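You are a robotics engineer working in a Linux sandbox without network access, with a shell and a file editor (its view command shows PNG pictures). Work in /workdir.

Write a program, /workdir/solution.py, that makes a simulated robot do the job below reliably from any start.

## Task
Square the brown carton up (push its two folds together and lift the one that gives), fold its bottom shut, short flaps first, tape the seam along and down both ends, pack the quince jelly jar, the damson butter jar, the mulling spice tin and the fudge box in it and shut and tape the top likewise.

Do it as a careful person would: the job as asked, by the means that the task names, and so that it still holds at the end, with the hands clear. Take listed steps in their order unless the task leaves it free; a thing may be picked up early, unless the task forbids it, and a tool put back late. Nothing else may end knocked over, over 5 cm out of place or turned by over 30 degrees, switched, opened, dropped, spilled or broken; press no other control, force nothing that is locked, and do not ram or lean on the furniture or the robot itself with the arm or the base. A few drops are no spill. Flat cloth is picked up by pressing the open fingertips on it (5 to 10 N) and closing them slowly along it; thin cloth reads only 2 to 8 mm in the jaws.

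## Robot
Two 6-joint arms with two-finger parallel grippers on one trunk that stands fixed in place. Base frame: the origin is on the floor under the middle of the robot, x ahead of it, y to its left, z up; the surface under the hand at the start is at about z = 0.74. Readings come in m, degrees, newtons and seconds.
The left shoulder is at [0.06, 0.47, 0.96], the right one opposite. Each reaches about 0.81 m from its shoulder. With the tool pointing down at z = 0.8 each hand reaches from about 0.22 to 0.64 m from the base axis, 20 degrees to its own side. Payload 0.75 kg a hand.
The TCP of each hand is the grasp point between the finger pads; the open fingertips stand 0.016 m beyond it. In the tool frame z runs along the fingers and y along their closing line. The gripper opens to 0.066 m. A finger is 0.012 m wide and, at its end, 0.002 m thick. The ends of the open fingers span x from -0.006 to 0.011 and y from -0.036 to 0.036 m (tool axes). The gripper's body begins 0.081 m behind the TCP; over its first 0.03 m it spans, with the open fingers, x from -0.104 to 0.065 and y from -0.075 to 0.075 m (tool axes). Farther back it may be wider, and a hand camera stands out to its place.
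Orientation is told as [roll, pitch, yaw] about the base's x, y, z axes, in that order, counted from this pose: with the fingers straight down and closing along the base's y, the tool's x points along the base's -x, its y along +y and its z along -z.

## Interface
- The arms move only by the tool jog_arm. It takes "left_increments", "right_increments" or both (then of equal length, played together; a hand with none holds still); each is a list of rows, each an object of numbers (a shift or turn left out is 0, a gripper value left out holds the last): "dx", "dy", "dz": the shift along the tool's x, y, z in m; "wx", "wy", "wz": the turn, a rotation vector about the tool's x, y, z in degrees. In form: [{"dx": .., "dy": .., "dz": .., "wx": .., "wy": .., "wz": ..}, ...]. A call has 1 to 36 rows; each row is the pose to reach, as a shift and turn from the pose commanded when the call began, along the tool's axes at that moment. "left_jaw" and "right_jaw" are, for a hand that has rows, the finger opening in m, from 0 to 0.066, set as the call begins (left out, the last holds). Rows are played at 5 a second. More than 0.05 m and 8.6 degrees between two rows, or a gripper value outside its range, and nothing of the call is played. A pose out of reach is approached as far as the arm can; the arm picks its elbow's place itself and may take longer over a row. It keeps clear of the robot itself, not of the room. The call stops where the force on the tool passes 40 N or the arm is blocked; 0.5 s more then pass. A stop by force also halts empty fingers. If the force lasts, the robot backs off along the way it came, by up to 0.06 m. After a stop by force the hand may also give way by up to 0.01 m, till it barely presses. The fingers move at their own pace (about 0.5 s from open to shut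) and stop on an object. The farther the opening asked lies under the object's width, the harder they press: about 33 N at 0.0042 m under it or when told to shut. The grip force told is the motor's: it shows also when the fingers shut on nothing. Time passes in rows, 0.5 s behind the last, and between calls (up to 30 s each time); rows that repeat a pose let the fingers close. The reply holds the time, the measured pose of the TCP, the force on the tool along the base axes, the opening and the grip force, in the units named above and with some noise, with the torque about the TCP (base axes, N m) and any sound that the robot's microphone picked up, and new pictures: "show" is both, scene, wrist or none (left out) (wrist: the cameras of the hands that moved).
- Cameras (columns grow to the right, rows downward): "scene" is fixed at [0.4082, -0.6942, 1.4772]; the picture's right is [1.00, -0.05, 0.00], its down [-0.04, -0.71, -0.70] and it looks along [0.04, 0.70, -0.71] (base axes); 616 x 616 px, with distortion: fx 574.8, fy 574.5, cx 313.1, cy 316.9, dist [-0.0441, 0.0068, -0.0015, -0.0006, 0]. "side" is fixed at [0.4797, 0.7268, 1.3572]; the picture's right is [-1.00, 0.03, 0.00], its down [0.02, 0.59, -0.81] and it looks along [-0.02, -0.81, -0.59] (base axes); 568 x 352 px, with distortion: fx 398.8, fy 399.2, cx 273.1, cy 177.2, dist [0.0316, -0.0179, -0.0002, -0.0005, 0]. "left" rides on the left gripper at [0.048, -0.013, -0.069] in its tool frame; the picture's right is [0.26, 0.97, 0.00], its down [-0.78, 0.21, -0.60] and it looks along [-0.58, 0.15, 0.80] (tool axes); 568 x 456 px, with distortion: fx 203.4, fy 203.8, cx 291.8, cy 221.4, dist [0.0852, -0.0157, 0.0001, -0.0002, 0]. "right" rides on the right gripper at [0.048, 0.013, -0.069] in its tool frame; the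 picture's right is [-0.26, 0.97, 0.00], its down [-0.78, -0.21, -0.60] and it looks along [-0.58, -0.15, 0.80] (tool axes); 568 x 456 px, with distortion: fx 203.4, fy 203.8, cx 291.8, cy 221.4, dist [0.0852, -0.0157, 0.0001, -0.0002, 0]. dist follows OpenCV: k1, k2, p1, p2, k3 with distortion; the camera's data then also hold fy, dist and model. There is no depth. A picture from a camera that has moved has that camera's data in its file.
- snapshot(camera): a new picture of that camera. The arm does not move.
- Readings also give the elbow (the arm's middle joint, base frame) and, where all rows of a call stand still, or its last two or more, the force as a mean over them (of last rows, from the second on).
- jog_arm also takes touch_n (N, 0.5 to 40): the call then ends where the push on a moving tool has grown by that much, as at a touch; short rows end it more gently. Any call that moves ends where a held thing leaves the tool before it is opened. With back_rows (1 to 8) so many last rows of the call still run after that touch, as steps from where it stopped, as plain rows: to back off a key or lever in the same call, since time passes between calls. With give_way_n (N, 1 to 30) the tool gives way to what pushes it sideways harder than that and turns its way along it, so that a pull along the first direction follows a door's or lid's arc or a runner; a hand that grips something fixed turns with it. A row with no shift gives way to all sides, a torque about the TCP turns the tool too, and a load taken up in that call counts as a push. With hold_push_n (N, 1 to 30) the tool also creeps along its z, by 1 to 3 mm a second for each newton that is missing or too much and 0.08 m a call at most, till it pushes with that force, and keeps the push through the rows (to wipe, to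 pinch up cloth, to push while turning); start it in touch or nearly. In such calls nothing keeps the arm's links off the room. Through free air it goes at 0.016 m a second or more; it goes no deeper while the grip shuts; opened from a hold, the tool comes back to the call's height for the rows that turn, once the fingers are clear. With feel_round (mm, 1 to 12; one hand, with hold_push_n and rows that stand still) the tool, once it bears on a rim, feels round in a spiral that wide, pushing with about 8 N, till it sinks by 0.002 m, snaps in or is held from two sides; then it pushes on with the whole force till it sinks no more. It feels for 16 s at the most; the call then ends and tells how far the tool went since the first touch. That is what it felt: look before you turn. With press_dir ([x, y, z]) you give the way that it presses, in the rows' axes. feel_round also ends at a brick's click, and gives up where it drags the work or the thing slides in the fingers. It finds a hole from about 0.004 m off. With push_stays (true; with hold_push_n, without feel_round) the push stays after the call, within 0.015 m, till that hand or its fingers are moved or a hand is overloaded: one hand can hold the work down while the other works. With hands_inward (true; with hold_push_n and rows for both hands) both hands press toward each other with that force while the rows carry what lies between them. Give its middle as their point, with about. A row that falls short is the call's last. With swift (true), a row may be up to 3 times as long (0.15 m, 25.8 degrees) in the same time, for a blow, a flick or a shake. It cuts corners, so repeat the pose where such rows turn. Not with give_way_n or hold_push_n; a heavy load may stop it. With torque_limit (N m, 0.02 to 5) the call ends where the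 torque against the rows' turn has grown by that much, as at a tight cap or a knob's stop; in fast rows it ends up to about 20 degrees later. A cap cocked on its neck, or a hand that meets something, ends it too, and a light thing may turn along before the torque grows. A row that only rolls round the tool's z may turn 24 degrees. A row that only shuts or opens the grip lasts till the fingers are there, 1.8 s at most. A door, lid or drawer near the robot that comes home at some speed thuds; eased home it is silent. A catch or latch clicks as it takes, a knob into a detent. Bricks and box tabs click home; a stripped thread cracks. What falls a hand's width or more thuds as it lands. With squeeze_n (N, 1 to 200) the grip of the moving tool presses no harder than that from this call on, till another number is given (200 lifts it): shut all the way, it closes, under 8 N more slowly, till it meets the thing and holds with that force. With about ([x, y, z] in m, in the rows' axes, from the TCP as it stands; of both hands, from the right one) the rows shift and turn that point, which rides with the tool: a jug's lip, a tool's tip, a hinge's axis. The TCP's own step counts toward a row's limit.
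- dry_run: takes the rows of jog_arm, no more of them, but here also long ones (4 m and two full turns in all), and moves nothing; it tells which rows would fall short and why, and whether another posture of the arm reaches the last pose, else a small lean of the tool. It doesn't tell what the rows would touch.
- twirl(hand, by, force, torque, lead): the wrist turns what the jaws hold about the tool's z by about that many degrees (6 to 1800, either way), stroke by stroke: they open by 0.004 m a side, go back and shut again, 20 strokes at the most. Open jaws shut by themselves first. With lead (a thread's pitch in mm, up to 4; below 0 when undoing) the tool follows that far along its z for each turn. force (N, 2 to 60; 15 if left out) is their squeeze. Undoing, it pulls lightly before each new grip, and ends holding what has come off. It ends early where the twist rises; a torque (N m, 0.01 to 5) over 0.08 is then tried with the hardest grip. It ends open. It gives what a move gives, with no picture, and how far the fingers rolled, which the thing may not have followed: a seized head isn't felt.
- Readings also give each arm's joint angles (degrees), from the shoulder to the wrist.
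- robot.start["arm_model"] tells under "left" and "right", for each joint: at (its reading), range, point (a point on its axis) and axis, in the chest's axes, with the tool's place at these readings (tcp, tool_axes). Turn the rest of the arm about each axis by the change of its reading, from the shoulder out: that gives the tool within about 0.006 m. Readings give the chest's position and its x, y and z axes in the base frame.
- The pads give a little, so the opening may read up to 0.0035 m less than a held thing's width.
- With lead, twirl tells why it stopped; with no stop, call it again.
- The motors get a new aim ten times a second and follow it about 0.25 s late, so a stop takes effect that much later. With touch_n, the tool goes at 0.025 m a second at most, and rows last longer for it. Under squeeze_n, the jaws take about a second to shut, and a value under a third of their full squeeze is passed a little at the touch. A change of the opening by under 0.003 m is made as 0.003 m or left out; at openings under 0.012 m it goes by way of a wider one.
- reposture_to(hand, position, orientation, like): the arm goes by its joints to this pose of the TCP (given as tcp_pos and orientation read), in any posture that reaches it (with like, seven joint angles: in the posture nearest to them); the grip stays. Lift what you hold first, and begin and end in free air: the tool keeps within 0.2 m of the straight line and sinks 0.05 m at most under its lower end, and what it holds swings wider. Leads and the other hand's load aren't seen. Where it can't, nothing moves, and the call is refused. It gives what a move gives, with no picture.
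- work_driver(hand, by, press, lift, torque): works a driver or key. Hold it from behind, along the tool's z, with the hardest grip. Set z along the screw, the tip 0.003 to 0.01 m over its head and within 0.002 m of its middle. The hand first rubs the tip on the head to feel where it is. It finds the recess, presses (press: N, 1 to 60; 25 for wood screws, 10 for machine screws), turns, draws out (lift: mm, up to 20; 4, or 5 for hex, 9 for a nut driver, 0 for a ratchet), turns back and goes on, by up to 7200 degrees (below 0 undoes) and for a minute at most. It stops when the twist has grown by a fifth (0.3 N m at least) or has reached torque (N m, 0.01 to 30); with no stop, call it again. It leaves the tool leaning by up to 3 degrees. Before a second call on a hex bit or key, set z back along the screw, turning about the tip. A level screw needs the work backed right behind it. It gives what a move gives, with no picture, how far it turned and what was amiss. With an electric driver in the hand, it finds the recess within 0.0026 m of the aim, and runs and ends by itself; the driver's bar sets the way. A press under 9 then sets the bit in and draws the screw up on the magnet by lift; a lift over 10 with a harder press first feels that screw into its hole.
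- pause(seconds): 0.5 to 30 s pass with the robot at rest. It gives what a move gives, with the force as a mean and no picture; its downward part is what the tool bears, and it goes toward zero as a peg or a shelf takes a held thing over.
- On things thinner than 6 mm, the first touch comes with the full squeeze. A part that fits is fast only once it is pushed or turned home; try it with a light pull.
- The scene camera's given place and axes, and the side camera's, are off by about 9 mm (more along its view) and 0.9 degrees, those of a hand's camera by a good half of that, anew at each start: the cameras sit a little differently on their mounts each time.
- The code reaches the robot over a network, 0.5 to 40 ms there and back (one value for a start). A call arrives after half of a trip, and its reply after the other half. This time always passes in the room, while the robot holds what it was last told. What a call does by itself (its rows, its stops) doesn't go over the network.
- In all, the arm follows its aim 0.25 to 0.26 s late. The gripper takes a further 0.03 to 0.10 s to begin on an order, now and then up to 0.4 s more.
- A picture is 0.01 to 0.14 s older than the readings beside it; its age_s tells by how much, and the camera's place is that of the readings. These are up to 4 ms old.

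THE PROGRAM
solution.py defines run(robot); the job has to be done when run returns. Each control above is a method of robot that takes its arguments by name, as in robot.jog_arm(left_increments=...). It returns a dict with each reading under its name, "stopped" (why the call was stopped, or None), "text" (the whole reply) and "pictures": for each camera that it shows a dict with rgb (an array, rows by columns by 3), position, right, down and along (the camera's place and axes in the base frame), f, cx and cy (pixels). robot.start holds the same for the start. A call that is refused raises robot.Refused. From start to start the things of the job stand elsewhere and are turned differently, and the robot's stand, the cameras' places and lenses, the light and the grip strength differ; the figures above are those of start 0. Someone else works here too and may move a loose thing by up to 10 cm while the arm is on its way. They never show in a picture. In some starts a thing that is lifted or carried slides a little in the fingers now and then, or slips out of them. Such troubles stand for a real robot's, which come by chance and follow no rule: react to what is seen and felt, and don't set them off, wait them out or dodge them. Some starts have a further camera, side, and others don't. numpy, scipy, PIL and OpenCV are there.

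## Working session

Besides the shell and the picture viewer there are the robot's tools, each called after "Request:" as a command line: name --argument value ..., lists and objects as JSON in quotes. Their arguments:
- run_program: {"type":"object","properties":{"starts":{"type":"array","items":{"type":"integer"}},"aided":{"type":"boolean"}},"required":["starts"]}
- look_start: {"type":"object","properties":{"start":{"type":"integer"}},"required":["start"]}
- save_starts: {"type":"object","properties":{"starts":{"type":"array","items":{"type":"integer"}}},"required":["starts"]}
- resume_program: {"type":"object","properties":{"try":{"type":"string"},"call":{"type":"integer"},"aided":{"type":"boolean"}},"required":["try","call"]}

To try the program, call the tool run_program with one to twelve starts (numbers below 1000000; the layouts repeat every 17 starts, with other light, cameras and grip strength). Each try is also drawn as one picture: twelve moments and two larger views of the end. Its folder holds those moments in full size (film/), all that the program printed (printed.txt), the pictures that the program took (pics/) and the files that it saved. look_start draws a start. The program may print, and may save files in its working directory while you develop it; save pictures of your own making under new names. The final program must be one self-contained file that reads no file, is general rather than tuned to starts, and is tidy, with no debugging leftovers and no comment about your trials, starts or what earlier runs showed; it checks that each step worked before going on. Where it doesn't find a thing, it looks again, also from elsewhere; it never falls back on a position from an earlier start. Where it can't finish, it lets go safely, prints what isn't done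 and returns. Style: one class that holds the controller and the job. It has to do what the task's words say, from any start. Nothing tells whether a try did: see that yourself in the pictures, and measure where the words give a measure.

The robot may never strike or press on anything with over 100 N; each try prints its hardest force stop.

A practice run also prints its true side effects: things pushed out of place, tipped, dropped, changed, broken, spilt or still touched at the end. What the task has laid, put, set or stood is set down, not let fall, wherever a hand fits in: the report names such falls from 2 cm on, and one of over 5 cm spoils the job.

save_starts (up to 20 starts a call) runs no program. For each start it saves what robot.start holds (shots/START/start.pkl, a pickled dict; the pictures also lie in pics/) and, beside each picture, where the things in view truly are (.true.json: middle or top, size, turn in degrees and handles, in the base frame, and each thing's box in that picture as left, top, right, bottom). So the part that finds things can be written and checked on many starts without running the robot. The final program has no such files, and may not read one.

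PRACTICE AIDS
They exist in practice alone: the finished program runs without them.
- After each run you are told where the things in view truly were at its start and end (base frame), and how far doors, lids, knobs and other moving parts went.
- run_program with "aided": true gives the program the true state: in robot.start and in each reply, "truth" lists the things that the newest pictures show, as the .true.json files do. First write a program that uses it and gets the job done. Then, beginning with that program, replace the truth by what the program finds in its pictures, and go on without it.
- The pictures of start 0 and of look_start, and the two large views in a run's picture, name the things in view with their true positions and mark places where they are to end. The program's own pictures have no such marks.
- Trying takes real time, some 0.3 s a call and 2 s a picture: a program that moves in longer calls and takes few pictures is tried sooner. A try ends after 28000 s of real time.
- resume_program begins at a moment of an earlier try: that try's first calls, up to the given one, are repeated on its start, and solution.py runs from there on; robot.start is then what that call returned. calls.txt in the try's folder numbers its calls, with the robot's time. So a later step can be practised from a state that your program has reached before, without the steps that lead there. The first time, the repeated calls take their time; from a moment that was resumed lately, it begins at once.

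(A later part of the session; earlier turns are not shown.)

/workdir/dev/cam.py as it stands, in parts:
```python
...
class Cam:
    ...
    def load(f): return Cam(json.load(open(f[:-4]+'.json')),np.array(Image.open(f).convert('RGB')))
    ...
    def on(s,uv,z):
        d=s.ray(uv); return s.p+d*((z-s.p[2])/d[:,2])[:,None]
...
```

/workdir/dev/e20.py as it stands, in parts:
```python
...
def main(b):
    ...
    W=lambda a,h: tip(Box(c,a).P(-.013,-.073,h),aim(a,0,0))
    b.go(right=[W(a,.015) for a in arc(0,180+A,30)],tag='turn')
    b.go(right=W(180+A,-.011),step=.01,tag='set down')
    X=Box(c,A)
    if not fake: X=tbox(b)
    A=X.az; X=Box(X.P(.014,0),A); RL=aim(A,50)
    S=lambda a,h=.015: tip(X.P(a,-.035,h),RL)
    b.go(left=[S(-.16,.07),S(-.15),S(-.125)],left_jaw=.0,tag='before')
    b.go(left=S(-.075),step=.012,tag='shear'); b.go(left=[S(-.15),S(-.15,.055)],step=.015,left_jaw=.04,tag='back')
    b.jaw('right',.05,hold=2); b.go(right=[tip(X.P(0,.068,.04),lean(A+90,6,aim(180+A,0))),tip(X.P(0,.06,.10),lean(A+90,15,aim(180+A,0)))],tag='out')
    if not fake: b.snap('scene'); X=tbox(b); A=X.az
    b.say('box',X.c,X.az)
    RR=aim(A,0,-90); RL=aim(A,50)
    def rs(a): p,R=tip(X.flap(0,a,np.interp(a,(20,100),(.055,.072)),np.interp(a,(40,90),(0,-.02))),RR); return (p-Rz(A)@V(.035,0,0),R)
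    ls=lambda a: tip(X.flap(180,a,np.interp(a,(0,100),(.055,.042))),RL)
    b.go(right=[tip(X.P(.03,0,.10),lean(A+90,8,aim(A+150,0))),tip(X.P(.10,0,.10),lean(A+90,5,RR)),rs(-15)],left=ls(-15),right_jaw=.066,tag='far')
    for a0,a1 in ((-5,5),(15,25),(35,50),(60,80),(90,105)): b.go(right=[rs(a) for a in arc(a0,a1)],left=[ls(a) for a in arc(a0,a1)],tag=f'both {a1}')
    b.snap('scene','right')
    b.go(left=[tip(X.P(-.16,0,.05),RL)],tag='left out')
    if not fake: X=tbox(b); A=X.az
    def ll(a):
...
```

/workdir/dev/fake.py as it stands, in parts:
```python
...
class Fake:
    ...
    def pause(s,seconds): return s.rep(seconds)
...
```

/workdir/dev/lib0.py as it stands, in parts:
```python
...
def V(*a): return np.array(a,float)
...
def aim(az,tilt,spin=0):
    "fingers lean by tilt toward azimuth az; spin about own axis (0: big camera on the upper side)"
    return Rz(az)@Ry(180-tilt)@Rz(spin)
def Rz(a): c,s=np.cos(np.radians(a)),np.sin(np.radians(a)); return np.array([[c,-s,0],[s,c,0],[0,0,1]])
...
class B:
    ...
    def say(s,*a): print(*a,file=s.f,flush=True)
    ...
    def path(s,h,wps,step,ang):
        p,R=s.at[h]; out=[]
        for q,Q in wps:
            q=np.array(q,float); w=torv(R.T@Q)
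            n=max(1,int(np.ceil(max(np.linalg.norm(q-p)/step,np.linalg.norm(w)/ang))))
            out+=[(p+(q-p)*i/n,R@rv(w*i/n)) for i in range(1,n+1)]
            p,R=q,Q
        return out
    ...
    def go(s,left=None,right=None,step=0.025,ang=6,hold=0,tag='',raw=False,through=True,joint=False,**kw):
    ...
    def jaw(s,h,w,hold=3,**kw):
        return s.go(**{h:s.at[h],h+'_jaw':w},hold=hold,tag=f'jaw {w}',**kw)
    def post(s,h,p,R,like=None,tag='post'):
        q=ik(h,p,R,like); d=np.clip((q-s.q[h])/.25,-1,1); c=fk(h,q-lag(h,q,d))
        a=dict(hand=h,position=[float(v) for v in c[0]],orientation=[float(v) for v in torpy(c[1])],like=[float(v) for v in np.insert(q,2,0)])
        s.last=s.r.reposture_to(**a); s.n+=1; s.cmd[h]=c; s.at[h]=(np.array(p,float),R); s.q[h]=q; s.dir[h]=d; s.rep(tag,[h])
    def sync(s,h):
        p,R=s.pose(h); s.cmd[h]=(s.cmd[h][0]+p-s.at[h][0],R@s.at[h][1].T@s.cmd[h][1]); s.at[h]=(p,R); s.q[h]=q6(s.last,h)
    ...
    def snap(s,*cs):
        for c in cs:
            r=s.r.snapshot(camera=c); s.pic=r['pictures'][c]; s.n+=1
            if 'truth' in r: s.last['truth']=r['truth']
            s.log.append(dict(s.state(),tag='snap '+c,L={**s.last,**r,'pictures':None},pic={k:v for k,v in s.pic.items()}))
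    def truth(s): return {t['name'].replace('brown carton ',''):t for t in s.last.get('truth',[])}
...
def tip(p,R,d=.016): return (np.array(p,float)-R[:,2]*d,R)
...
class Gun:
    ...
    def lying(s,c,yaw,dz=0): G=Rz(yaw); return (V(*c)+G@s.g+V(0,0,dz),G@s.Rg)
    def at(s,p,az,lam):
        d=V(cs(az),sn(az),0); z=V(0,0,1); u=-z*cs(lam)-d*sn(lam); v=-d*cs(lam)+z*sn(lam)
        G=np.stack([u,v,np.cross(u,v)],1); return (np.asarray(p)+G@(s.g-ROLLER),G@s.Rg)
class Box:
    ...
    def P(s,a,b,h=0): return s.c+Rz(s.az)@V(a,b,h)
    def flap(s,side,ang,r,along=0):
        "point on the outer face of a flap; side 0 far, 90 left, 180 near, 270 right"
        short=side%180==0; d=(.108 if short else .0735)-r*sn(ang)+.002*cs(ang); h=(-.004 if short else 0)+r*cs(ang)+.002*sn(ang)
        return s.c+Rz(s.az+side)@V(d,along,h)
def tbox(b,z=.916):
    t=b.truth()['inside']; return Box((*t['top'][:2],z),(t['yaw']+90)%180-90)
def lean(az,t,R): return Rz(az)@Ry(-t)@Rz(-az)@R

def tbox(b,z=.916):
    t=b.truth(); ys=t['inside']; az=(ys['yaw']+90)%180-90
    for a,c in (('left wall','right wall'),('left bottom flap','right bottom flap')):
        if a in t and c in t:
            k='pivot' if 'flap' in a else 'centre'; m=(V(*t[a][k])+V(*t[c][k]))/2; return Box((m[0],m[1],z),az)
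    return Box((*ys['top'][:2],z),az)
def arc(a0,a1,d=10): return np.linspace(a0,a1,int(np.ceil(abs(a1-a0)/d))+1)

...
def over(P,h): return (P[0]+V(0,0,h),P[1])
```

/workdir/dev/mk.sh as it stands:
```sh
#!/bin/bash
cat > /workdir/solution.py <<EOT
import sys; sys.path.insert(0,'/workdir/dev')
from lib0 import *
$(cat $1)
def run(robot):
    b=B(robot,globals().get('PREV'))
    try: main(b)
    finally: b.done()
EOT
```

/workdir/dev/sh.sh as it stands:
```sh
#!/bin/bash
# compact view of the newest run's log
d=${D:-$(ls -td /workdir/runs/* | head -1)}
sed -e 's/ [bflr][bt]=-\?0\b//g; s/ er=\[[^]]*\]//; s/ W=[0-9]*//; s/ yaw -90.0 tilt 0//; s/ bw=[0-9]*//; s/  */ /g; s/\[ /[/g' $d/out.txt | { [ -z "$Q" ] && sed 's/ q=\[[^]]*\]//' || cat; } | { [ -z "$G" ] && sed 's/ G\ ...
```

```bash
cd /workdir; bash dev/sh.sh | sed 's/ tilt 90//; s/ rw=[0-9]*//; s/ w=[0-9.]* g=[0-9]*//g; s/ p=\[[^]]*\]//g'; python dev/mont.py n=4 w=400
```

```text
[32] post t=54.3 C[0.41, -0.037, 0.87] yaw -180.0 bb=1 lw=78  | l e=[1 -2 -1] F=[5 -11 3]
[33] turn t=60.4 C[0.304, -0.155, 0.884] yaw -35.0 tilt 89 lw=76  | r e=[0 0 0] F=[-17 -21 -7]
[34] set down t=61.7 C[0.307, -0.157, 0.866] yaw -34.0 bt=1 lw=78  | r e=[2 0 4] F=[10 12 12]
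[35] before t=65.2 C[0.323, -0.171, 0.866] yaw -34.0 lw=86  | l e=[-3 0 0] F=[-4 16 1]
[36] shear t=66.8 C[0.385, -0.2, 0.866] yaw -34.0 ft=1 lb=1 lw=113  | l e=[-4 -1 1] F=[-5 18 0]
[37] back t=69.1 C[0.398, -0.202, 0.866] yaw -34.0 ft=1 lb=2 lw=118  | l e=[0 0 -5] F=[1 2 -8]
[38] jaw 0.05 t=71.2 C[0.35, -0.188, 0.866] yaw -33.0 lb=2 lw=96  | r e=[2 0 4] F=[1 0 -2]
[39] out t=73.0 C[0.35, -0.188, 0.866] yaw -33.0 ft=1 lb=2 lw=96  | r e=[-2 1 -2] F=[14 18 7] |box [0.3843 -0.1196 0.916 ] -33.0
[41] far t=77.4 C[0.35, -0.188, 0.866] yaw -33.0 ft=1 lb=2 lw=96  | l e=[0 0 1] F=[-2 11 0] | r e=[1 0 3] F=[4 2 6]
[42] both 5 t=78.4 C[0.345, -0.184, 0.867] yaw -33.0 lb=10 lw=89 rb=8  | l e=[-5 -1 0] F=[-6 17 0] | r e=[5 -4 -3] F=[22 12 2]
[43] both 25 t=79.4 C[0.344, -0.184, 0.868] yaw -33.0 ft=1 lb=30 lw=91 rb=19  | l e=[-7 -1 2] F=[-8 19 0] | r e=[9 -8 0] F=[22 12 3]
[44] both 50 t=80.5 C[0.344, -0.185, 0.866] yaw -33.0 ft=1 lb=53 lw=92 rb=46  | l e=[-6 -2 4] F=[-9 17 3] | r e=[8 -6 2] F=[19 12 4]
[45] both 80 t=81.6 C[0.342, -0.188, 0.866] yaw -34.0 ft=2 lb=78 lw=92 rb=77  | l e=[-5 -4 10] F=[-4 1 8] | r e=[6 -2 3] F=[15 13 3]
[46] both 105 t=82.7 C[0.342, -0.188, 0.866] yaw -34.0 fb=-1 ft=2 lb=101 lw=92 rb=101  | l e=[0 -2 9] F=[1 -4 8] | r e=[3 -1 5] F=[4 2 10]
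[49] left out t=84.3 C[0.342, -0.188, 0.866] yaw -34.0 fb=-1 ft=2 lb=93 lw=92 rb=101  | l e=[1 0 -3] F=[3 -16 -3]
[50] round t=89.6 C[0.343, -0.197, 0.866] yaw -37.0 fb=-1 ft=2 lb=90 lw=92 rb=104  | l e=[31 25 4] F=[-11 30 2]
[52] long 0 t=90.8 C[0.338, -0.195, 0.866] yaw -38.0 fb=-2 ft=2 lb=92 lw=91 rb=108  | l e=[28 19 11] F=[9 12 6]
[53] long 16 t=91.7 C[0.332, -0.194, 0.866] yaw -37.0 bb=17 fb=-1 ft=4 lb=91 lw=92 rb=108  | l e=[16 11 0] F=[2 10 -4]
[54] long 32 t=92.6 C[0.332, -0.194, 0.866] yaw -37.0 bb=25 fb=-1 ft=4 lb=91 lw=92 rb=108  | l e=[19 12 2] F=[3 10 -5]
[55] long 50 t=93.7 C[0.331, -0.194, 0.866] yaw -37.0 bb=32 fb=-1 ft=4 lb=91 lw=91 rb=108  | l e=[23 14 10] F=[2 12 -2]
[58] right out t=95.5 C[0.315, -0.23, 0.866] yaw -26.0 bb=12 bt=-2 fb=-1 lb=67 lw=88 rb=87  | r e=[1 0 -3] F=[-1 0 -9]
[59] long 92 t=97.0 C[0.31, -0.241, 0.866] yaw -24.0 bb=11 bt=-1 fb=-1 lb=65 lw=88 rb=87  | l e=[1 0 5] F=[1 1 7]
[60] round t=99.3 C[0.309, -0.243, 0.866] yaw -24.0 tilt 89 bb=11 bt=-1 fb=-2 ft=2 lb=65 lw=88 rb=87  | r e=[0 0 1] F=[2 0 7]
[61] long 20 t=100.9 C[0.31, -0.241, 0.866] yaw -24.0 bb=11 bt=-1 fb=-2 lb=65 lw=88 rb=87  | r e=[0 0 -1] F=[-7 -10 -2]
[62] long 60 t=102.2 C[0.31, -0.241, 0.866] yaw -24.0 bb=11 bt=-1 fb=-2 ft=2 lb=65 lw=88 rb=87  | r e=[0 0 0] F=[-7 -8 0]
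[63] long 96 t=103.5 C[0.31, -0.241, 0.866] yaw -24.0 bb=11 bt=-1 fb=-2 ft=2 lb=65 lw=88 rb=87  | r e=[1 1 1] F=[3 1 5]
[65] away t=106.1 C[0.309, -0.243, 0.866] yaw -24.0 bb=11 bt=-1 fb=-2 ft=2 lb=65 lw=88 rb=87  | l e=[0 -1 -5] F=[18 -12 -2] | r e=[0 1 -2] F=[8 9 2]
8
```

View /tmp/m.png

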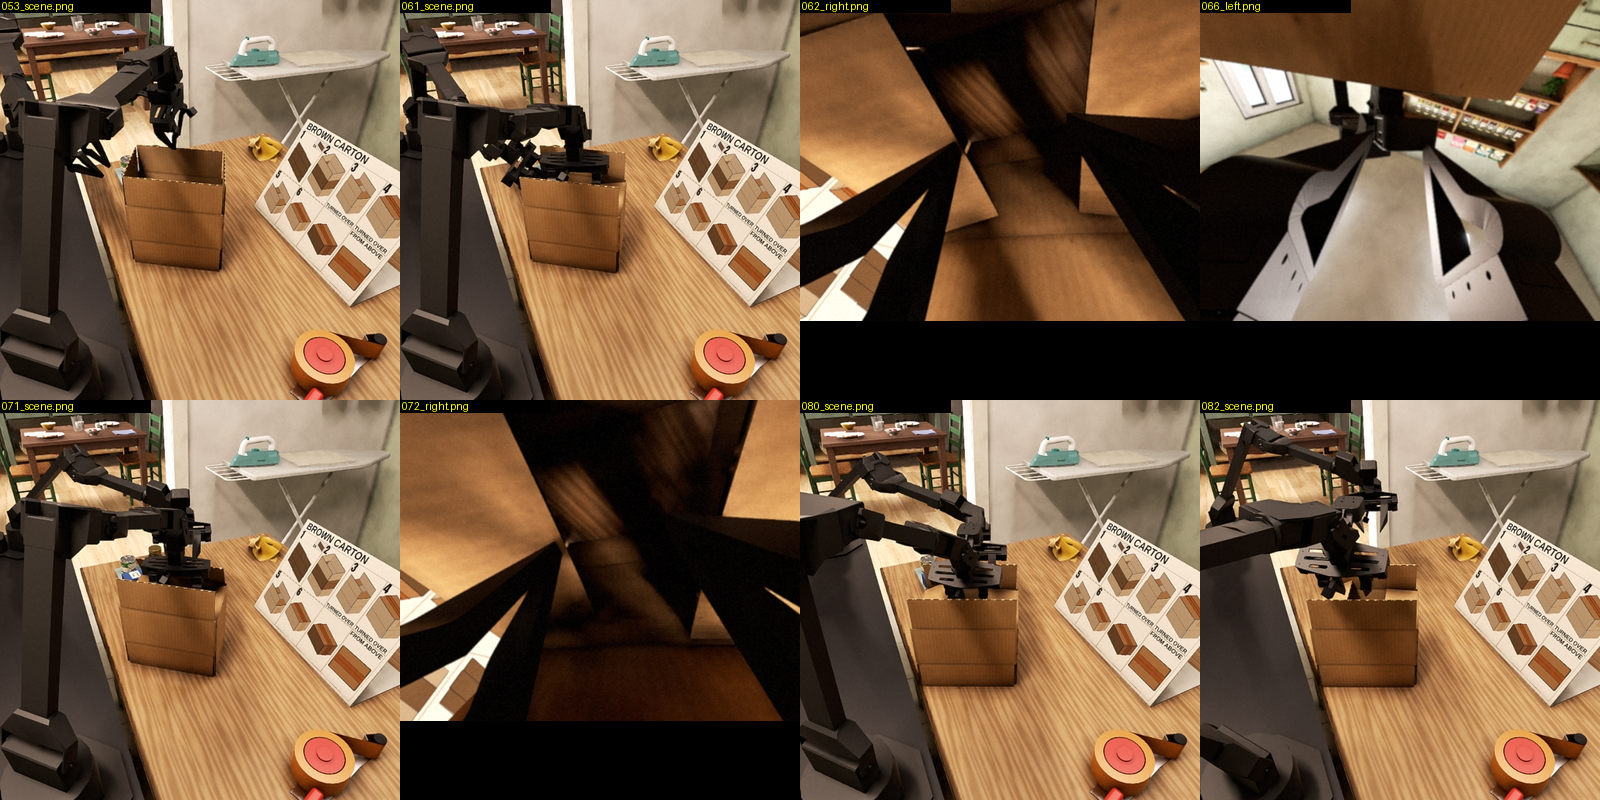

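```bash
cd /workdir; python - <<'EOF'
s=open('dev/e20.py').read()
s=s[:s.index("    RR=aim(A,0,-90); RL=aim(A,50)")]
s=s.replace("b.go(left=[S(-.15),S(-.15,.055)],step=.015,left_jaw=.04,tag='back')","b.go(left=[S(-.16),S(-.16,.055)],step=.015,left_jaw=.04,tag='back')").replace("S(-.075)","S(-.085)")
s+='''    RR=aim(A,-12); RL=aim(A,25); r=lambda a: np.interp(a,(0,100),(.055,.045))
    rs=lambda a: tip(X.flap(0,a,r(a)),RR); ls=lambda a: tip(X.flap(180,a,r(a)),RL)
    b.go(right=[tip(X.P(.03,0,.11),lean(A+90,8,aim(A+120,0))),tip(X.P(.14,0,.11),RR),rs(-30)],left=ls(-30),right_jaw=.04,tag='far')
    both=lambda a0,a1: b.go(right=[rs(a) for a in arc(a0,a1)],left=[ls(a) for a in arc(a0,a1)],tag=f'both {a1}')
    both(-20,20); both(30,80); both(90,105); both(95,50); both(60,105); b.pause(10); both(95,50); b.pause(5)
    both(60,120); both(110,60); both(70,135); both(125,60); b.snap('scene')
    b.go(left=[tip(X.P(-.16,0,.10),RL)],right=tip(X.P(.08,-.02,.11),RR),tag='out')
    if not fake: X=tbox(b); A=X.az
    RL=aim(A-80,55); RR=aim(A+90,30)
    ll=lambda a: tip(X.flap(90,a,r(a)),RL); rl=lambda a: tip(X.flap(270,a,r(a)),RR)
    b.go(left=[tip(X.P(-.14,.12,.11),aim(A-30,30)),over(ll(-40),.05),ll(-30)],right=[tip(X.P(0,-.12,.11),aim(A+70,20)),rl(-30)],joint=True,tag='round'); b.snap('scene')
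    both=lambda a0,a1: b.go(right=[rl(a) for a in arc(a0,a1)],left=[ll(a) for a in arc(a0,a1)],tag=f'both {a1}')
    both(-20,0); both(10,20); both(30,50); both(60,80); both(90,100); b.snap('scene'); both(90,30); both(40,100); b.pause(10); both(90,30)
    b.go(right=tip(X.P(0,-.15,.1),RR),left=tip(X.P(-.04,.14,.1),RL),tag='away'); b.snap('scene')
'''
open('dev/e21.py','w').write(s)
EOF
bash dev/mk.sh dev/e21.py; python dev/fake.py 1 | tail -30; grep FAST /tmp/fk/out.txt
```

```text
ok, sim s 89
```

Request:
resume_program --try "021_start1" --call 31 --aided true

```text
start 1: the program ran to its end; ended at 143 s after 38 calls; force stops 1, the hardest at 40 N; side effects: none; picture: runs/026_start1/film.png
truly, at the start (base frame, m): brown carton middle [0.42, -0.14, 0.742], turned -90.0 degrees; quince jelly jar middle [0.458, 0.311, 0.784], turned -84.0 degrees; brown carton inside top [0.375, -0.14, 0.818], turned -90.0 degrees; damson butter jar middle [0.459, 0.221, 0.784], turned -84.0 degrees; mulling spice tin middle [0.358, 0.31, 0.773], turned -98.0 degrees; fudge box middle [0.359, 0.22, 0.766], turned -87.0 degrees; brown carton left bottom flap middle [0.335, -0.105, 0.748], turned to 0.0 degrees (shut 90.0, open 0.0); brown carton front bottom flap middle [0.331, -0.14, 0.742], turned to 0.0 degrees (shut 90.0, open 0.0); preserves board middle [0.409, 0.265, 0.744], turned -90.0 degrees; brown carton left wall middle [0.42, -0.105, 0.748], turned to 2.0 degrees (shut 90.0, open 0.0); brown carton back bottom flap middle [0.331, -0.29, 0.751], turned to 0.0 degrees (shut 90.0, open 0.0); brown carton right bottom flap middle [0.335, -0.325, 0.744], turned to -0.0 degrees (shut 90.0, open 0.0); brown carton back wall middle [0.42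, -0.29, 0.751], turned to 178.0 degrees (shut 90.0, open 0.0); brown carton left top flap middle [0.505, -0.105, 0.748], turned to 0.0 degrees (shut 90.0, open 0.0); brown carton front top flap middle [0.509, -0.14, 0.742], turned to 0.0 degrees (shut 90.0, open 0.0); brown carton right wall middle [0.42, -0.325, 0.744], turned to 2.0 degrees (shut 90.0, open 0.0)
truly, at the end (base frame, m): brown carton middle [0.313, -0.201, 0.866], turned -34.0 degrees; quince jelly jar middle [0.458, 0.311, 0.784], turned -84.0 degrees; brown carton inside top [0.356, -0.138, 0.911], turned -34.0 degrees; damson butter jar middle [0.459, 0.221, 0.784], turned -84.0 degrees; mulling spice tin middle [0.358, 0.31, 0.773], turned -98.0 degrees; fudge box middle [0.359, 0.22, 0.766], turned -87.0 degrees; brown carton front bottom flap middle [0.313, -0.201, 0.955], turned to 1.4 degrees (shut 90.0, open 0.0); brown carton back bottom flap middle [0.403, -0.078, 0.955], turned to 1.3 degrees (shut 90.0, open 0.0); brown carton left bottom flap middle [0.293, -0.096, 0.932], turned to 60.3 degrees (shut 90.0, open 0.0); brown carton right bottom flap middle [0.424, -0.183, 0.932], turned to 60.5 degrees (shut 90.0, open 0.0); brown carton back wall middle [0.404, -0.077, 0.866], turned to 92.1 degrees (shut 90.0, open 0.0); brown carton left wall middle [0.266, -0.076, 0.866], turned to 87.9 degrees (shut 90.0, open 0.0); brown carton right wall middle [0.451, -0.202, 0.866], turned to 87.9 degrees (shut 90.0, open 0.0); brown carton front top flap middle [0.313, -0.201, 0.778], turned to 0.2 degrees (shut 90.0, open 0.0); brown carton back top flap middle [0.403, -0.078, 0.778], turned to 1.1 degrees (shut 90.0, open 0.0); brown carton left top flap middle [0.266, -0.076, 0.782],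 turned to -0.1 degrees (shut 90.0, open 0.0)
truly, parts that move: brown carton left bottom flap turns from 90 (shut) to 0 (open) degrees: 0 at the start, -0.1 to 108.3 on the way, 60.3 at the end; brown carton front bottom flap turns from 90 (shut) to 0 (open) degrees: 0 at the start, -0.3 to 5.4 on the way, 1.4 at the end; brown carton left wall turns from 90 (shut) to 0 (open) degrees: 2 at the start, 2 to 107.3 on the way, 87.9 at the end; brown carton back bottom flap turns from 90 (shut) to 0 (open) degrees: 0 at the start, 0 to 5.4 on the way, 1.3 at the end; brown carton right bottom flap turns from 90 (shut) to 0 (open) degrees: -0 at the start, -0 to 106.3 on the way, 60.5 at the end; brown carton back wall turns from 90 (shut) to 0 (open) degrees: 178 at the start, 72.7 to 178 on the way, 92.1 at the end; brown carton left top flap turns from 90 (shut) to 0 (open) degrees: 0 at the start, -0.1 to 0 on the way, -0.1 at the end; brown carton front top flap turns from 90 (shut) to 0 (open) degrees: 0 at the start, -0.4 to 1.7 on the way, 0.2 at the end
```

```bash
cd /workdir; cat > dev/s2.sh <<'EOF'
#!/bin/bash
bash /workdir/dev/sh.sh | sed 's/ tilt 90//; s/ rw=[0-9]*//; s/ w=[0-9.]* g=[0-9]*//g; s/ p=\[[^]]*\]//g; s/ F=\[[^]]*\]//g'
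EOF
bash dev/s2.sh; python dev/mont.py n=5 w=320
```

```text
[32] post t=54.3 C[0.41, -0.037, 0.87] yaw -180.0 bb=1 lw=78  | l e=[1 -2 -1]
[33] turn t=60.4 C[0.304, -0.155, 0.879] yaw -35.0 tilt 89 lw=76  | r e=[0 0 0]
[34] set down t=61.5 C[0.305, -0.155, 0.866] yaw -34.0 bb=1 bt=1 lw=77  | r e=[3 0 7]
[35] before t=64.8 C[0.322, -0.17, 0.866] yaw -34.0 bb=1 bt=1 lw=86  | l e=[-3 0 1]
[36] shear t=66.2 C[0.372, -0.196, 0.866] yaw -34.0 bb=1 bt=1 ft=1 lw=107  | l e=[-3 0 0]
[37] back t=68.5 C[0.351, -0.188, 0.866] yaw -34.0 bb=1 bt=1 lb=1 lw=99  | l e=[0 0 -4]
[38] jaw 0.05 t=70.8 C[0.332, -0.177, 0.866] yaw -34.0 bb=1 bt=1 lb=1 lw=90  | r e=[3 0 7]
[39] out t=72.6 C[0.332, -0.177, 0.866] yaw -34.0 bb=1 bt=1 ft=1 lb=1 lw=90  | r e=[-2 1 -2] |box [0.3744 -0.1134 0.916 ] -34.0
[41] far t=80.2 C[0.332, -0.177, 0.866] yaw -34.0 bb=1 bt=1 lb=1 lw=90  | l e=[-1 -1 1] | r e=[2 0 -2]
[42] both 20 t=81.8 C[0.329, -0.175, 0.866] yaw -34.0 bb=1 bt=1 lb=24 lw=89 rb=22  | l e=[-7 -1 2] | r e=[7 -7 1]
[43] both 80 t=83.5 C[0.329, -0.176, 0.866] yaw -33.0 bb=1 bt=2 lb=76 lw=88 rb=76  | l e=[-5 -4 9] | r e=[5 -3 6]
[44] both 105 t=84.6 C[0.33, -0.175, 0.866] yaw -33.0 bb=1 bt=2 lb=98 lw=88 rb=100  | l e=[-2 -4 12] | r e=[2 0 7]
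[45] both 50 t=86.3 C[0.329, -0.173, 0.866] yaw -34.0 bb=1 bt=2 lb=60 lw=89 rb=58  | l e=[0 -1 -2] | r e=[0 1 1]
[46] both 105 t=88.1 C[0.33, -0.174, 0.866] yaw -33.0 bb=2 bt=2 lb=97 lw=88 rb=99  | l e=[1 -3 13] | r e=[0 2 7]
[47] pause t=98.6 C[0.33, -0.174, 0.866] yaw -33.0 bb=1 bt=2 lb=97 lw=88 rb=99 
[48] both 50 t=100.3 C[0.33, -0.174, 0.866] yaw -34.0 bb=1 bt=2 lb=61 lw=89 rb=59  | l e=[1 0 -4] | r e=[-1 2 0]
[49] pause t=105.8 C[0.33, -0.174, 0.866] yaw -34.0 bb=1 bt=2 lb=60 lw=89 rb=58 
[50] both 120 t=107.8 C[0.333, -0.174, 0.866] yaw -33.0 bb=2 bt=4 lb=97 lw=88 rb=104  | l e=[6 -3 24] | r e=[0 7 15]
[51] both 60 t=109.5 C[0.329, -0.176, 0.866] yaw -34.0 bb=1 bt=2 lb=70 lw=89 rb=68  | l e=[0 0 -3] | r e=[0 2 0]
[52] both 135 t=111.6 C[0.332, -0.172, 0.866] yaw -33.0 bb=2 bt=5 lb=108 lw=88 rb=106  | l e=[9 -3 26] | r e=[-2 14 23]
[53] both 60 t=113.7 C[0.328, -0.175, 0.866] yaw -34.0 bb=1 bt=2 lb=70 lw=88 rb=69  | l e=[-1 0 -3] | r e=[0 1 -1]
[55] out t=115.3 C[0.328, -0.175, 0.866] yaw -34.0 bb=1 ft=2 lb=60 lw=88 rb=61  | l e=[1 0 -3] | r e=[0 1 -2]
[56] round t=119.4 C[0.328, -0.175, 0.866] yaw -34.0 bb=1 bt=2 ft=2 lb=60 lw=88 rb=61  | l e=[1 1 3] | r e=[0 0 0]
[58] both 0 t=120.6 C[0.332, -0.175, 0.867] yaw -33.0 bb=2 bt=2 fb=2 ft=1 lb=60 lw=88 rb=61  | l e=[4 4 0] | r e=[-1 -2 -3]
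[59] both 20 t=121.5 C[0.342, -0.17, 0.866] yaw -32.0 bb=5 bt=3 fb=5 ft=1 lb=61 lw=90 rb=61  | l e=[24 19 -1] | r e=[-3 -9 -7]
[60] both 50 t=122.6 C[0.356, -0.157, 0.866] yaw -33.0 bb=5 bt=4 fb=5 lb=61 lw=90 rb=61  | l e=[63 46 2] | r e=[-4 -12 -10]
[61] both 80 t=123.8 stopped in row 3 (left hand): the arm was blocked (hand on something outside); the commanded pose is now the measured one C[0.359, -0.15, 0.866] yaw -34.0 bb=2 bt=1 fb=2 lb=60 lw=90 rb=61  | l e=[79 61 
[62] both 100 t=125.5 stopped in row 6 (left hand): the arm was blocked (hand on something outside); the commanded pose is now the measured one C[0.364, -0.143, 0.866] yaw -34.0 bb=2 bt=1 fb=2 lb=60 lw=90 rb=61  | l e=[89 6
[64] both 30 t=127.4 stopped in row 7 (left hand): the force on the tool passed its limit at 40 N (the readings are from after the stop); the commanded pose is now the measured one C[0.348, -0.155, 0.903] yaw -34.0 tilt 105 bb=2 bt=1 fb=2 lb=60 lw=88 rb=61
[65] both 100 t=129.2 stopped in row 7 (left hand): the arm was blocked (hand on something outside); the commanded pose is now the measured one C[0.361, -0.135, 0.865] yaw -34.0 tilt 82 bb=2 bt=1 fb=2 lb=60 lw=88 rb=61  | l e=[79 6
[66] pause t=139.7 C[0.359, -0.139, 0.866] yaw -34.0 tilt 88 bb=2 bt=1 fb=2 lb=60 lw=88 rb=61 
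[67] both 30 t=141.5 stopped in row 7 (left hand): the arm was blocked (hand on something outside); the commanded pose is now the measured one C[0.343, -0.155, 0.912] yaw -34.0 tilt 109 bb=2 bt=1 fb=2 lb=60 lw=88 rb=61  | l e=[71 4
[68] away t=143.0 C[0.313, -0.201, 0.866] yaw -34.0 bb=1 bt=1 fb=1 lb=60 lw=88 rb=60  | l e=[-1 -1 11] | r e=[1 3 1]
5
```

View /tmp/m.png

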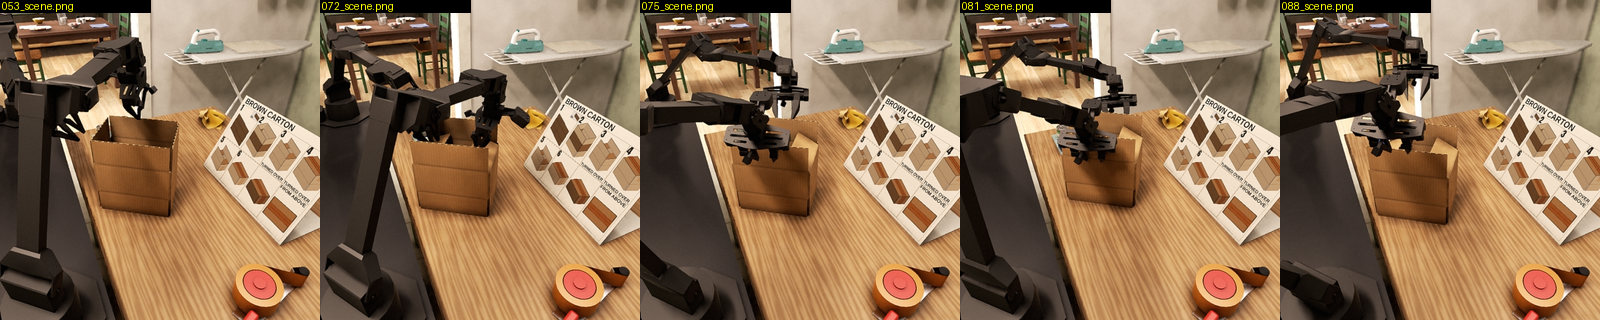

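```bash
cd /workdir; python - <<'EOF'
import json,glob
for f in glob.glob('shots/1/pics/*.true.json'):
    for t in json.load(open(f))['things']:
        if 'gun' in t['name'] or 'leaf' in t['name']: print(f,t)
EOF
grep -m2 'G\[' runs/026_start1/out.txt
```

```text
(no output)
```

```bash
cd /workdir; python - <<'EOF'
import json,glob
for k in range(17):
    S={}
    for f in glob.glob(f'shots/{k}/pics/*.true.json'):
        for t in json.load(open(f))['things']: S[t['name']]=t
    g=[t for n,t in S.items() if 'gun' in n or 'tape' in n]
    print(k,[(t['name'],t['centre'],t['yaw'],t.get('size')) for t in g], [n for n in S if 'carton' not in n][5:])
import pickle
for c in ('scene',):
    p=pickle.load(open('shots/1/start.pkl','rb'))['pictures'][c]; print({k:v for k,v in p.items() if k!='rgb'})
EOF
cat dev/cam.py
```

```text
0 [] []
1 [] []
2 [] []
3 [] []
4 [] []
5 [] []
6 [] []
7 [] []
8 [] []
9 [] []
10 [] []
11 [] []
12 [] []
13 [] []
14 [] []
15 [] []
16 [] []
{'position': array([ 0.1526, -0.7809,  1.3827]), 'right': array([ 0.9102, -0.4142,  0.    ]), 'down': array([-0.2462, -0.5411, -0.8041]), 'along': array([ 0.333 ,  0.7319, -0.5945]), 'f': 548.2, 'cx': 313.1, 'cy': 316.9, 'fy': 548.0, 'dist': array([-0.0441,  0.0068, -0.0015, -0.0006,  0.    ]), 'model': 'radial', 'age_s': 0.086}
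import numpy as np, json, cv2
from PIL import Image, ImageDraw
class Cam:
    def __init__(s,d,rgb=None):
        s.p=np.array(d['position'],float); M=np.array([d['right'],d['down'],d['along']],float)
        u,_,vt=np.linalg.svd(M); s.M=u@vt
        s.K=np.array([[d['f'],0,d['cx']],[0,d.get('fy',d['f']),d['cy']],[0,0,1.]]); s.D=np.array(d.get('dist',[0]*5),float)
        s.rgb=d.get('rgb') if rgb is None else rgb
    @staticmethod
    def load(f): return Cam(json.load(open(f[:-4]+'.json')),np.array(Image.open(f).convert('RGB')))
    def px(s,P):
        P=np.asarray(P,float); q=(P-s.p)@s.M.T; z=np.where(q[...,2]>1e-3,q[...,2],np.nan); x=q[...,0]/z; y=q[...,1]/z
        r=x*x+y*y; r=np.where(r<4.5,r,np.nan); k1,k2,p1,p2,k3=s.D; g=1+k1*r+k2*r*r+k3*r**3
        return np.stack([s.K[0,0]*(x*g+2*p1*x*y+p2*(r+2*x*x))+s.K[0,2],s.K[1,1]*(y*g+p1*(r+2*y*y)+2*p2*x*y)+s.K[1,2]],-1)
    def ray(s,uv):
        n=cv2.undistortPointsIter(np.asarray(uv,float).reshape(-1,1,2),s.K,s.D,None,None,(3,30,1e-7)).reshape(-1,2)
        return np.c_[n,np.ones(len(n))]@s.M
    def on(s,uv,z):
        d=s.ray(uv); return s.p+d*((z-s.p[2])/d[:,2])[:,None]
    def plan(s,o,a,b,na,nb,res):
        "picture of the plane o+i*a+j*b; columns along a, rows along b"
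        I,J=np.meshgrid(np.arange(na),np.arange(nb)); P=np.asarray(o)+I[...,None]*res*np.asarray(a)+J[...,None]*res*np.asarray(b)
        m=np.nan_to_num(s.px(P),nan=-9).astype(np.float32); return cv2.remap(s.rgb,m[...,0],m[...,1],cv2.INTER_CUBIC)
```

View /workdir/runs/026_start1/pics/088_scene.png

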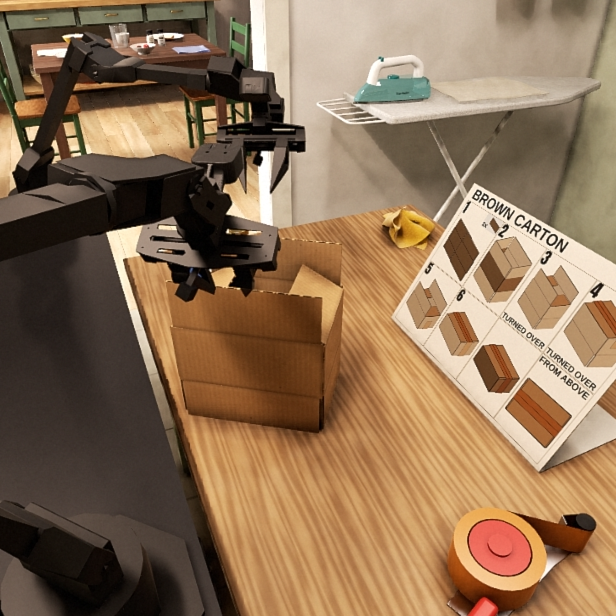

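```bash
cd /workdir; ls runs; ls runs/*_start4/pics | head -40; python dev/mont.py n=3 w=560 start0/pics/000_scene.png $(ls runs/0*_start4/pics/*right.png | tail -2)
```

```text
002_start0
003_start0
004_start0
005_start0
006_start0
007_start0
008_start0
009_start0
010_start0
011_start4
012_start1
013_start1
014_start1
015_start1
016_start4
017_start1
018_start1
018_start4
019_start0
019_start1
019_start4
020_start1
020_start4
021_start1
021_start4
022_start1
023_start1
024_start1
025_start1
026_start1
runs/011_start4/pics:
000_left.json
000_left.png
000_right.json
000_right.png
000_scene.json
000_scene.png
000_side.json
000_side.png

runs/016_start4/pics:
000_left.json
000_left.png
000_right.json
000_right.png
000_scene.json
000_scene.png
000_side.json
000_side.png
002_right.json
002_right.png
004_left.json
004_left.png
004_right.json
004_right.png
007_right.json
007_right.png
008_right.json
008_right.png
008_scene.json
008_scene.png
009_left.json
009_left.png
011_left.json
011_left.png
015_left.json
015_left.png
018_left.json
018_left.png
020_left.json
3
```

View /tmp/m.png

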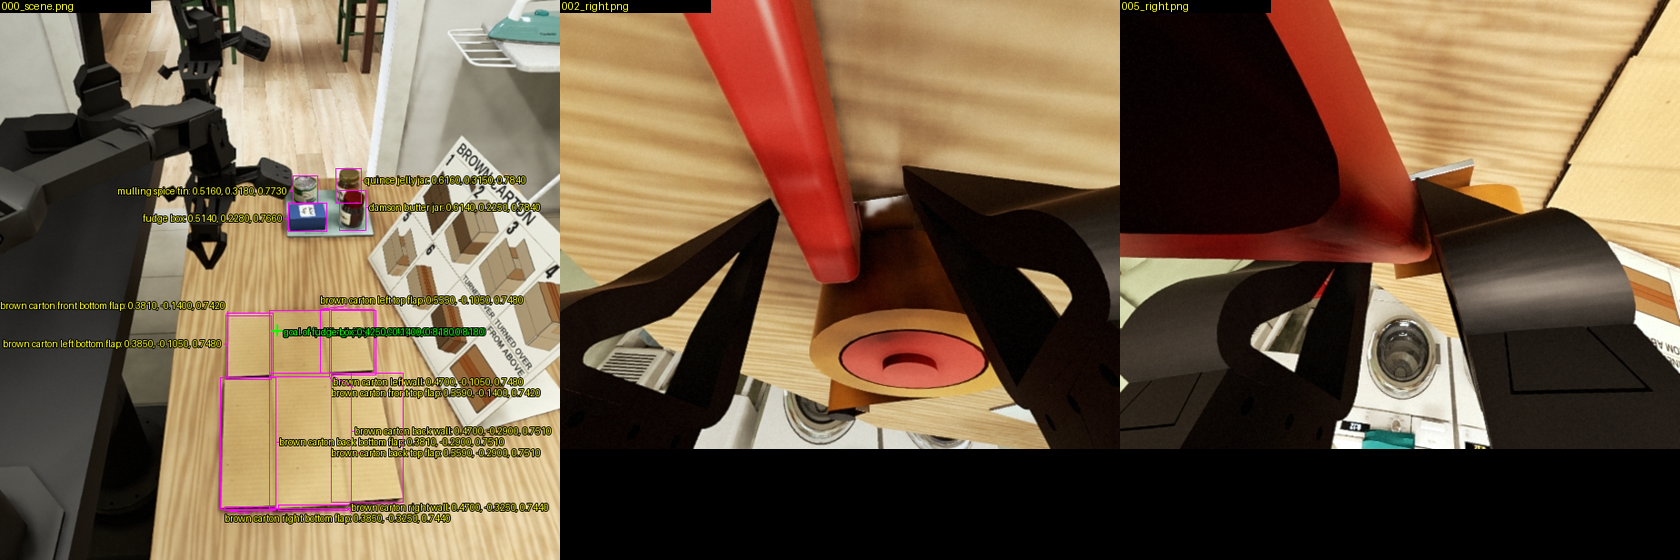

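```bash
cd /workdir; grep -l 'G\[' runs/*/out.txt; grep -m2 'G\[' runs/021_start4/out.txt runs/016_start4/out.txt; python - <<'EOF'
import pickle,glob
for d in ('016_start4','021_start4','004_start0','005_start0'):
    try: lg=pickle.load(open(f'runs/{d}/log.pkl','rb'))
    except Exception as e: print(d,e); continue
    for e in lg:
        g=[t for t in e['L'].get('truth') or [] if 'carton' not in t['name'] and 'jar' not in t['name'] and t['name'] not in('fudge box','mulling spice tin','preserves board')]
        if g: print(d,e.get('n'),g); break
EOF
python - <<'EOF'
import sys; sys.path.insert(0,'/workdir/dev')
from cam import *
c=Cam.load('/workdir/runs/026_start1/pics/088_scene.png')
P=c.on([(501,545),(580,521)],.794); print(P, np.linalg.norm(P[1]-P[0]))
d=P[1]-P[0]; yaw=np.degrees(np.arctan2(d[1],d[0])-np.arctan2(-.059,.107)); print(yaw)
a=np.radians(yaw); print(P[0,:2]-np.array([[np.cos(a),-np.sin(a)],[np.sin(a),np.cos(a)]])@[.0345,.009])
EOF
```

```text
runs/005_start0/out.txt
runs/011_start4/out.txt
runs/012_start1/out.txt
runs/013_start1/out.txt
runs/014_start1/out.txt
runs/016_start4/out.txt
runs/017_start1/out.txt
runs/018_start1/out.txt
runs/018_start4/out.txt
runs/019_start1/out.txt
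runs/019_start4/out.txt
runs/020_start1/out.txt
runs/020_start4/out.txt
runs/021_start1/out.txt
runs/021_start4/out.txt
runs/021_start4/out.txt:[1] post t=2.2 W=7  C[0.37, -0.04, 0.742] yaw -90.0 tilt 0 bb=0 bt=0 bw=178 lw=2 G[0.427, -0.459, 0.769] yaw 17.0 tilt 0 
runs/021_start4/out.txt:[2]  t=4.1 W=14  C[0.37, -0.04, 0.742] yaw -90.0 tilt 0 bb=0 bt=0 bw=178 lw=2 G[0.427, -0.459, 0.769] yaw 17.0 tilt 0 
runs/016_start4/out.txt:[1] post t=2.1 W=5  C[0.37, -0.04, 0.742] yaw -90.0 tilt 0 bb=0 bt=0 bw=178 lw=2 G[0.427, -0.459, 0.769] yaw 17.0 tilt 0 
runs/016_start4/out.txt:[3] post t=4.2 W=12  C[0.37, -0.04, 0.742] yaw -90.0 tilt 0 bb=0 bt=0 bw=178 fb=0 ft=0 lb=0 lt=0 lw=2 rw=2 G[0.427, -0.459, 0.769] yaw 17.0 tilt 0 
016_start4 1 [{'name': 'red tape gun', 'centre': [0.427, -0.459, 0.769], 'size': [0.307, 0.125, 0.058], 'yaw': 17.0, 'tilt': 0, 'foot_top_z': [0.74, 0.798], 'handles': [[0.343, -0.504, 0.769]]}]
021_start4 1 [{'name': 'red tape gun', 'centre': [0.427, -0.459, 0.769], 'size': [0.307, 0.125, 0.058], 'yaw': 17.0, 'tilt': 0, 'foot_top_z': [0.74, 0.798], 'handles': [[0.343, -0.504, 0.769]]}]
005_start0 2 [{'name': 'red tape gun', 'centre': [0.543, -0.572, 0.769], 'size': [0.307, 0.125, 0.058], 'yaw': -13.0, 'tilt': 0, 'foot_top_z': [0.74, 0.798], 'handles': [[0.448, -0.567, 0.769]]}]
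[[ 0.49634711 -0.55468517  0.794     ]
 [ 0.60459946 -0.57094675  0.794     ]] 0.10946694178706318
20.329379533968417
[ 0.46712283 -0.57511044]
```

```bash
cd /workdir; grep -m1 -o 'G\[.*' runs/021_start1/out.txt runs/012_start1/out.txt
```

```text
runs/021_start1/out.txt:G[0.472, -0.578, 0.769] yaw 21.0 tilt 0 
runs/012_start1/out.txt:G[0.472, -0.578, 0.769] yaw 21.0 tilt 0 
```

```bash
cd /workdir; cat > dev/st.py <<'EOF'
def stand(b,A,c):
    fake='Fake' in str(b.r)
    b.post('left',*tip((.2,.17,1.03),aim(-45,45))); b.sync('right')
    W=lambda a,h: tip(Box(c,a).P(-.013,-.073,h),aim(a,0,0))
    b.go(right=[W(a,.012) for a in arc(0,180+A,30)],tag='turn')
    b.go(right=W(180+A,-.011),step=.01,tag='set down')
    X=Box(c,A) if fake else tbox(b)
    A=X.az; X=Box(X.P(.014,0),A); RL=aim(A,50)
    S=lambda a,h=.015: tip(X.P(a,-.035,h),RL)
    b.go(left=[S(-.17,.07),S(-.16),S(-.135)],left_jaw=.0,tag='before')
    b.go(left=S(-.085),step=.012,tag='shear'); b.go(left=[S(-.16),S(-.16,.055)],step=.015,left_jaw=.04,tag='back')
    b.jaw('right',.05,hold=2); b.go(right=[tip(X.P(0,.068,.04),lean(A+90,8,aim(180+A,0))),tip(X.P(0,.06,.10),lean(A+90,18,aim(180+A,0)))],tag='out')
    if not fake: b.snap('scene'); X=tbox(b)
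    b.say('box',X.c,X.az); return X
def flaps(b,X):
    fake='Fake' in str(b.r); A=X.az; RR=aim(A,0,-90); RL=aim(A,50)
    def rs(a): p,R=tip(X.flap(0,a,np.interp(a,(20,100),(.055,.076)),np.interp(a,(40,90),(0,-.02))),RR); return (p-Rz(A)@V(.035,0,0),R)
    ls=lambda a: tip(X.flap(180,a,np.interp(a,(0,100),(.055,.042))),RL)
    b.go(right=[tip(X.P(.03,0,.10),lean(A+90,8,aim(A+150,0))),tip(X.P(.10,0,.10),lean(A+90,5,RR)),rs(-15)],left=ls(-15),right_jaw=.066,tag='far')
    for a0,a1 in ((-5,50),(60,105)): b.go(right=[rs(a) for a in arc(a0,a1)],left=[ls(a) for a in arc(a0,a1)],tag=f'both {a1}')
    b.go(left=[tip(X.P(-.16,0,.05),RL)],tag='left out')
    RL=aim(A-50,50); ll=lambda a: tip(X.flap(90,a,.05,.04),RL)
    b.go(left=[tip(X.P(-.18,.09,.10),aim(A-20,35)),tip(X.P(-.08,.135,.09),RL),ll(-30)],joint=True,left_jaw=.01,tag='round')
    for a0,a1 in ((-20,10),(20,35),(45,55)): b.go(left=[ll(a) for a in arc(a0,a1)],tag=f'long {a1}')
    b.snap('scene')
    b.go(right=tip(X.P(0,-.025,.10),RR),tag='right out')
    b.go(left=[ll(a) for a in arc(65,104)],tag='long')
    RR=aim(A+90,30); rl=lambda a: tip(X.flap(270,a,.05,.03),RR)
    b.go(right=[tip(X.P(.03,-.12,.11),aim(A+90,20)),rl(-30)],right_jaw=.04,tag='round')
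    for a0,a1 in ((-20,30),(40,100)): b.go(right=[rl(a) for a in arc(a0,a1)],tag=f'long {a1}')
    b.snap('scene')
    b.go(right=[rl(70),tip(X.P(.03,-.08,.1),RR),tip(X.P(.03,-.2,.12),RR)],left=[ll(70),tip(X.P(-.06,.06,.08),RL)],tag='away')
    if not fake: X=tbox(b)
    return X
def hold(b,X,a=-.07):
    R=aim(X.az,50)
    b.go(left=tip(X.P(a,0,.07),R),left_jaw=.066,tag='over'); b.go(left=tip(X.P(a,0,-.006),R),step=.015,tag='hold')
EOF
cat > dev/e22.py <<'EOF'
PREV=('021_start1',31,31)
exec(open('/workdir/dev/st.py').read())
def main(b):
    fake='Fake' in str(b.r)
    X=stand(b,-33,(.38,-.12,.916)); X=flaps(b,X); hold(b,X); b.snap('scene','left')
    t=b.truth()
    if not fake and min(t.get(k+' bottom flap',{'now':90})['now'] for k in ('front','back'))<75: return
    g=Gun(gu=-.05,gz=-.006,lean=0); c,yaw=(.472,-.578,.769),21
    b.go(right=g.lying(c,yaw,.12),joint=True,right_jaw=.066,step=.03,tag='to gun'); b.snap('right')
    b.go(right=[g.lying(c,yaw,.06),g.lying(c,yaw)],step=.015,show='wrist')
    b.jaw('right',0.)
    b.go(right=g.lying(c,yaw,.25),tag='lift'); g=Gun(-.05,-.006,41)
    G=lambda a,h,l,bb=0: g.at(X.P(a,bb,h),X.az+180,l)
    b.go(right=[G(.15,0,0,-.1),G(.17,-.0,0)],joint=True,tag='carry'); b.snap('scene','left','right')
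EOF
bash dev/mk.sh dev/e22.py; python dev/fake.py 1 | tail -30; grep FAST /tmp/fk/out.txt; tail -3 /tmp/fk/out.txt
```

```text
ok, sim s 69
   > FAST JOINT left [ 55.  20.  87.  29.  27. -37.] [ 58.  20.  87.  16.  24. -20.]
   > FAST JOINT left [ 58.  20.  87.  16.  24. -20.] [61. 20. 87. -1. 23.  1.]
   > FAST JOINT left [61. 20. 87. -1. 23.  1.] [ 64.  21.  86. -17.  24.  21.]
   > FAST JOINT left [ 64.  21.  86. -17.  24.  21.] [ 67.  22.  84. -29.  28.  37.]
[65] carry t=121.0 W=0  C[0.411, -0.036, 0.871] yaw -180.0 tilt 90 bb=1 bt=0 bw=102 fb=0 lb=-0 lt=-0 lw=78 rb=-0 rt=-0 rw=78 
   r p=[ 0.567 -0.23   1.114] e=[1 3 6] er=[-0.2 -0.9  0.2] F=[2 2 5] w=0.0026 g=33 q=[ 15  16  72  37  57 127]
   > 
```

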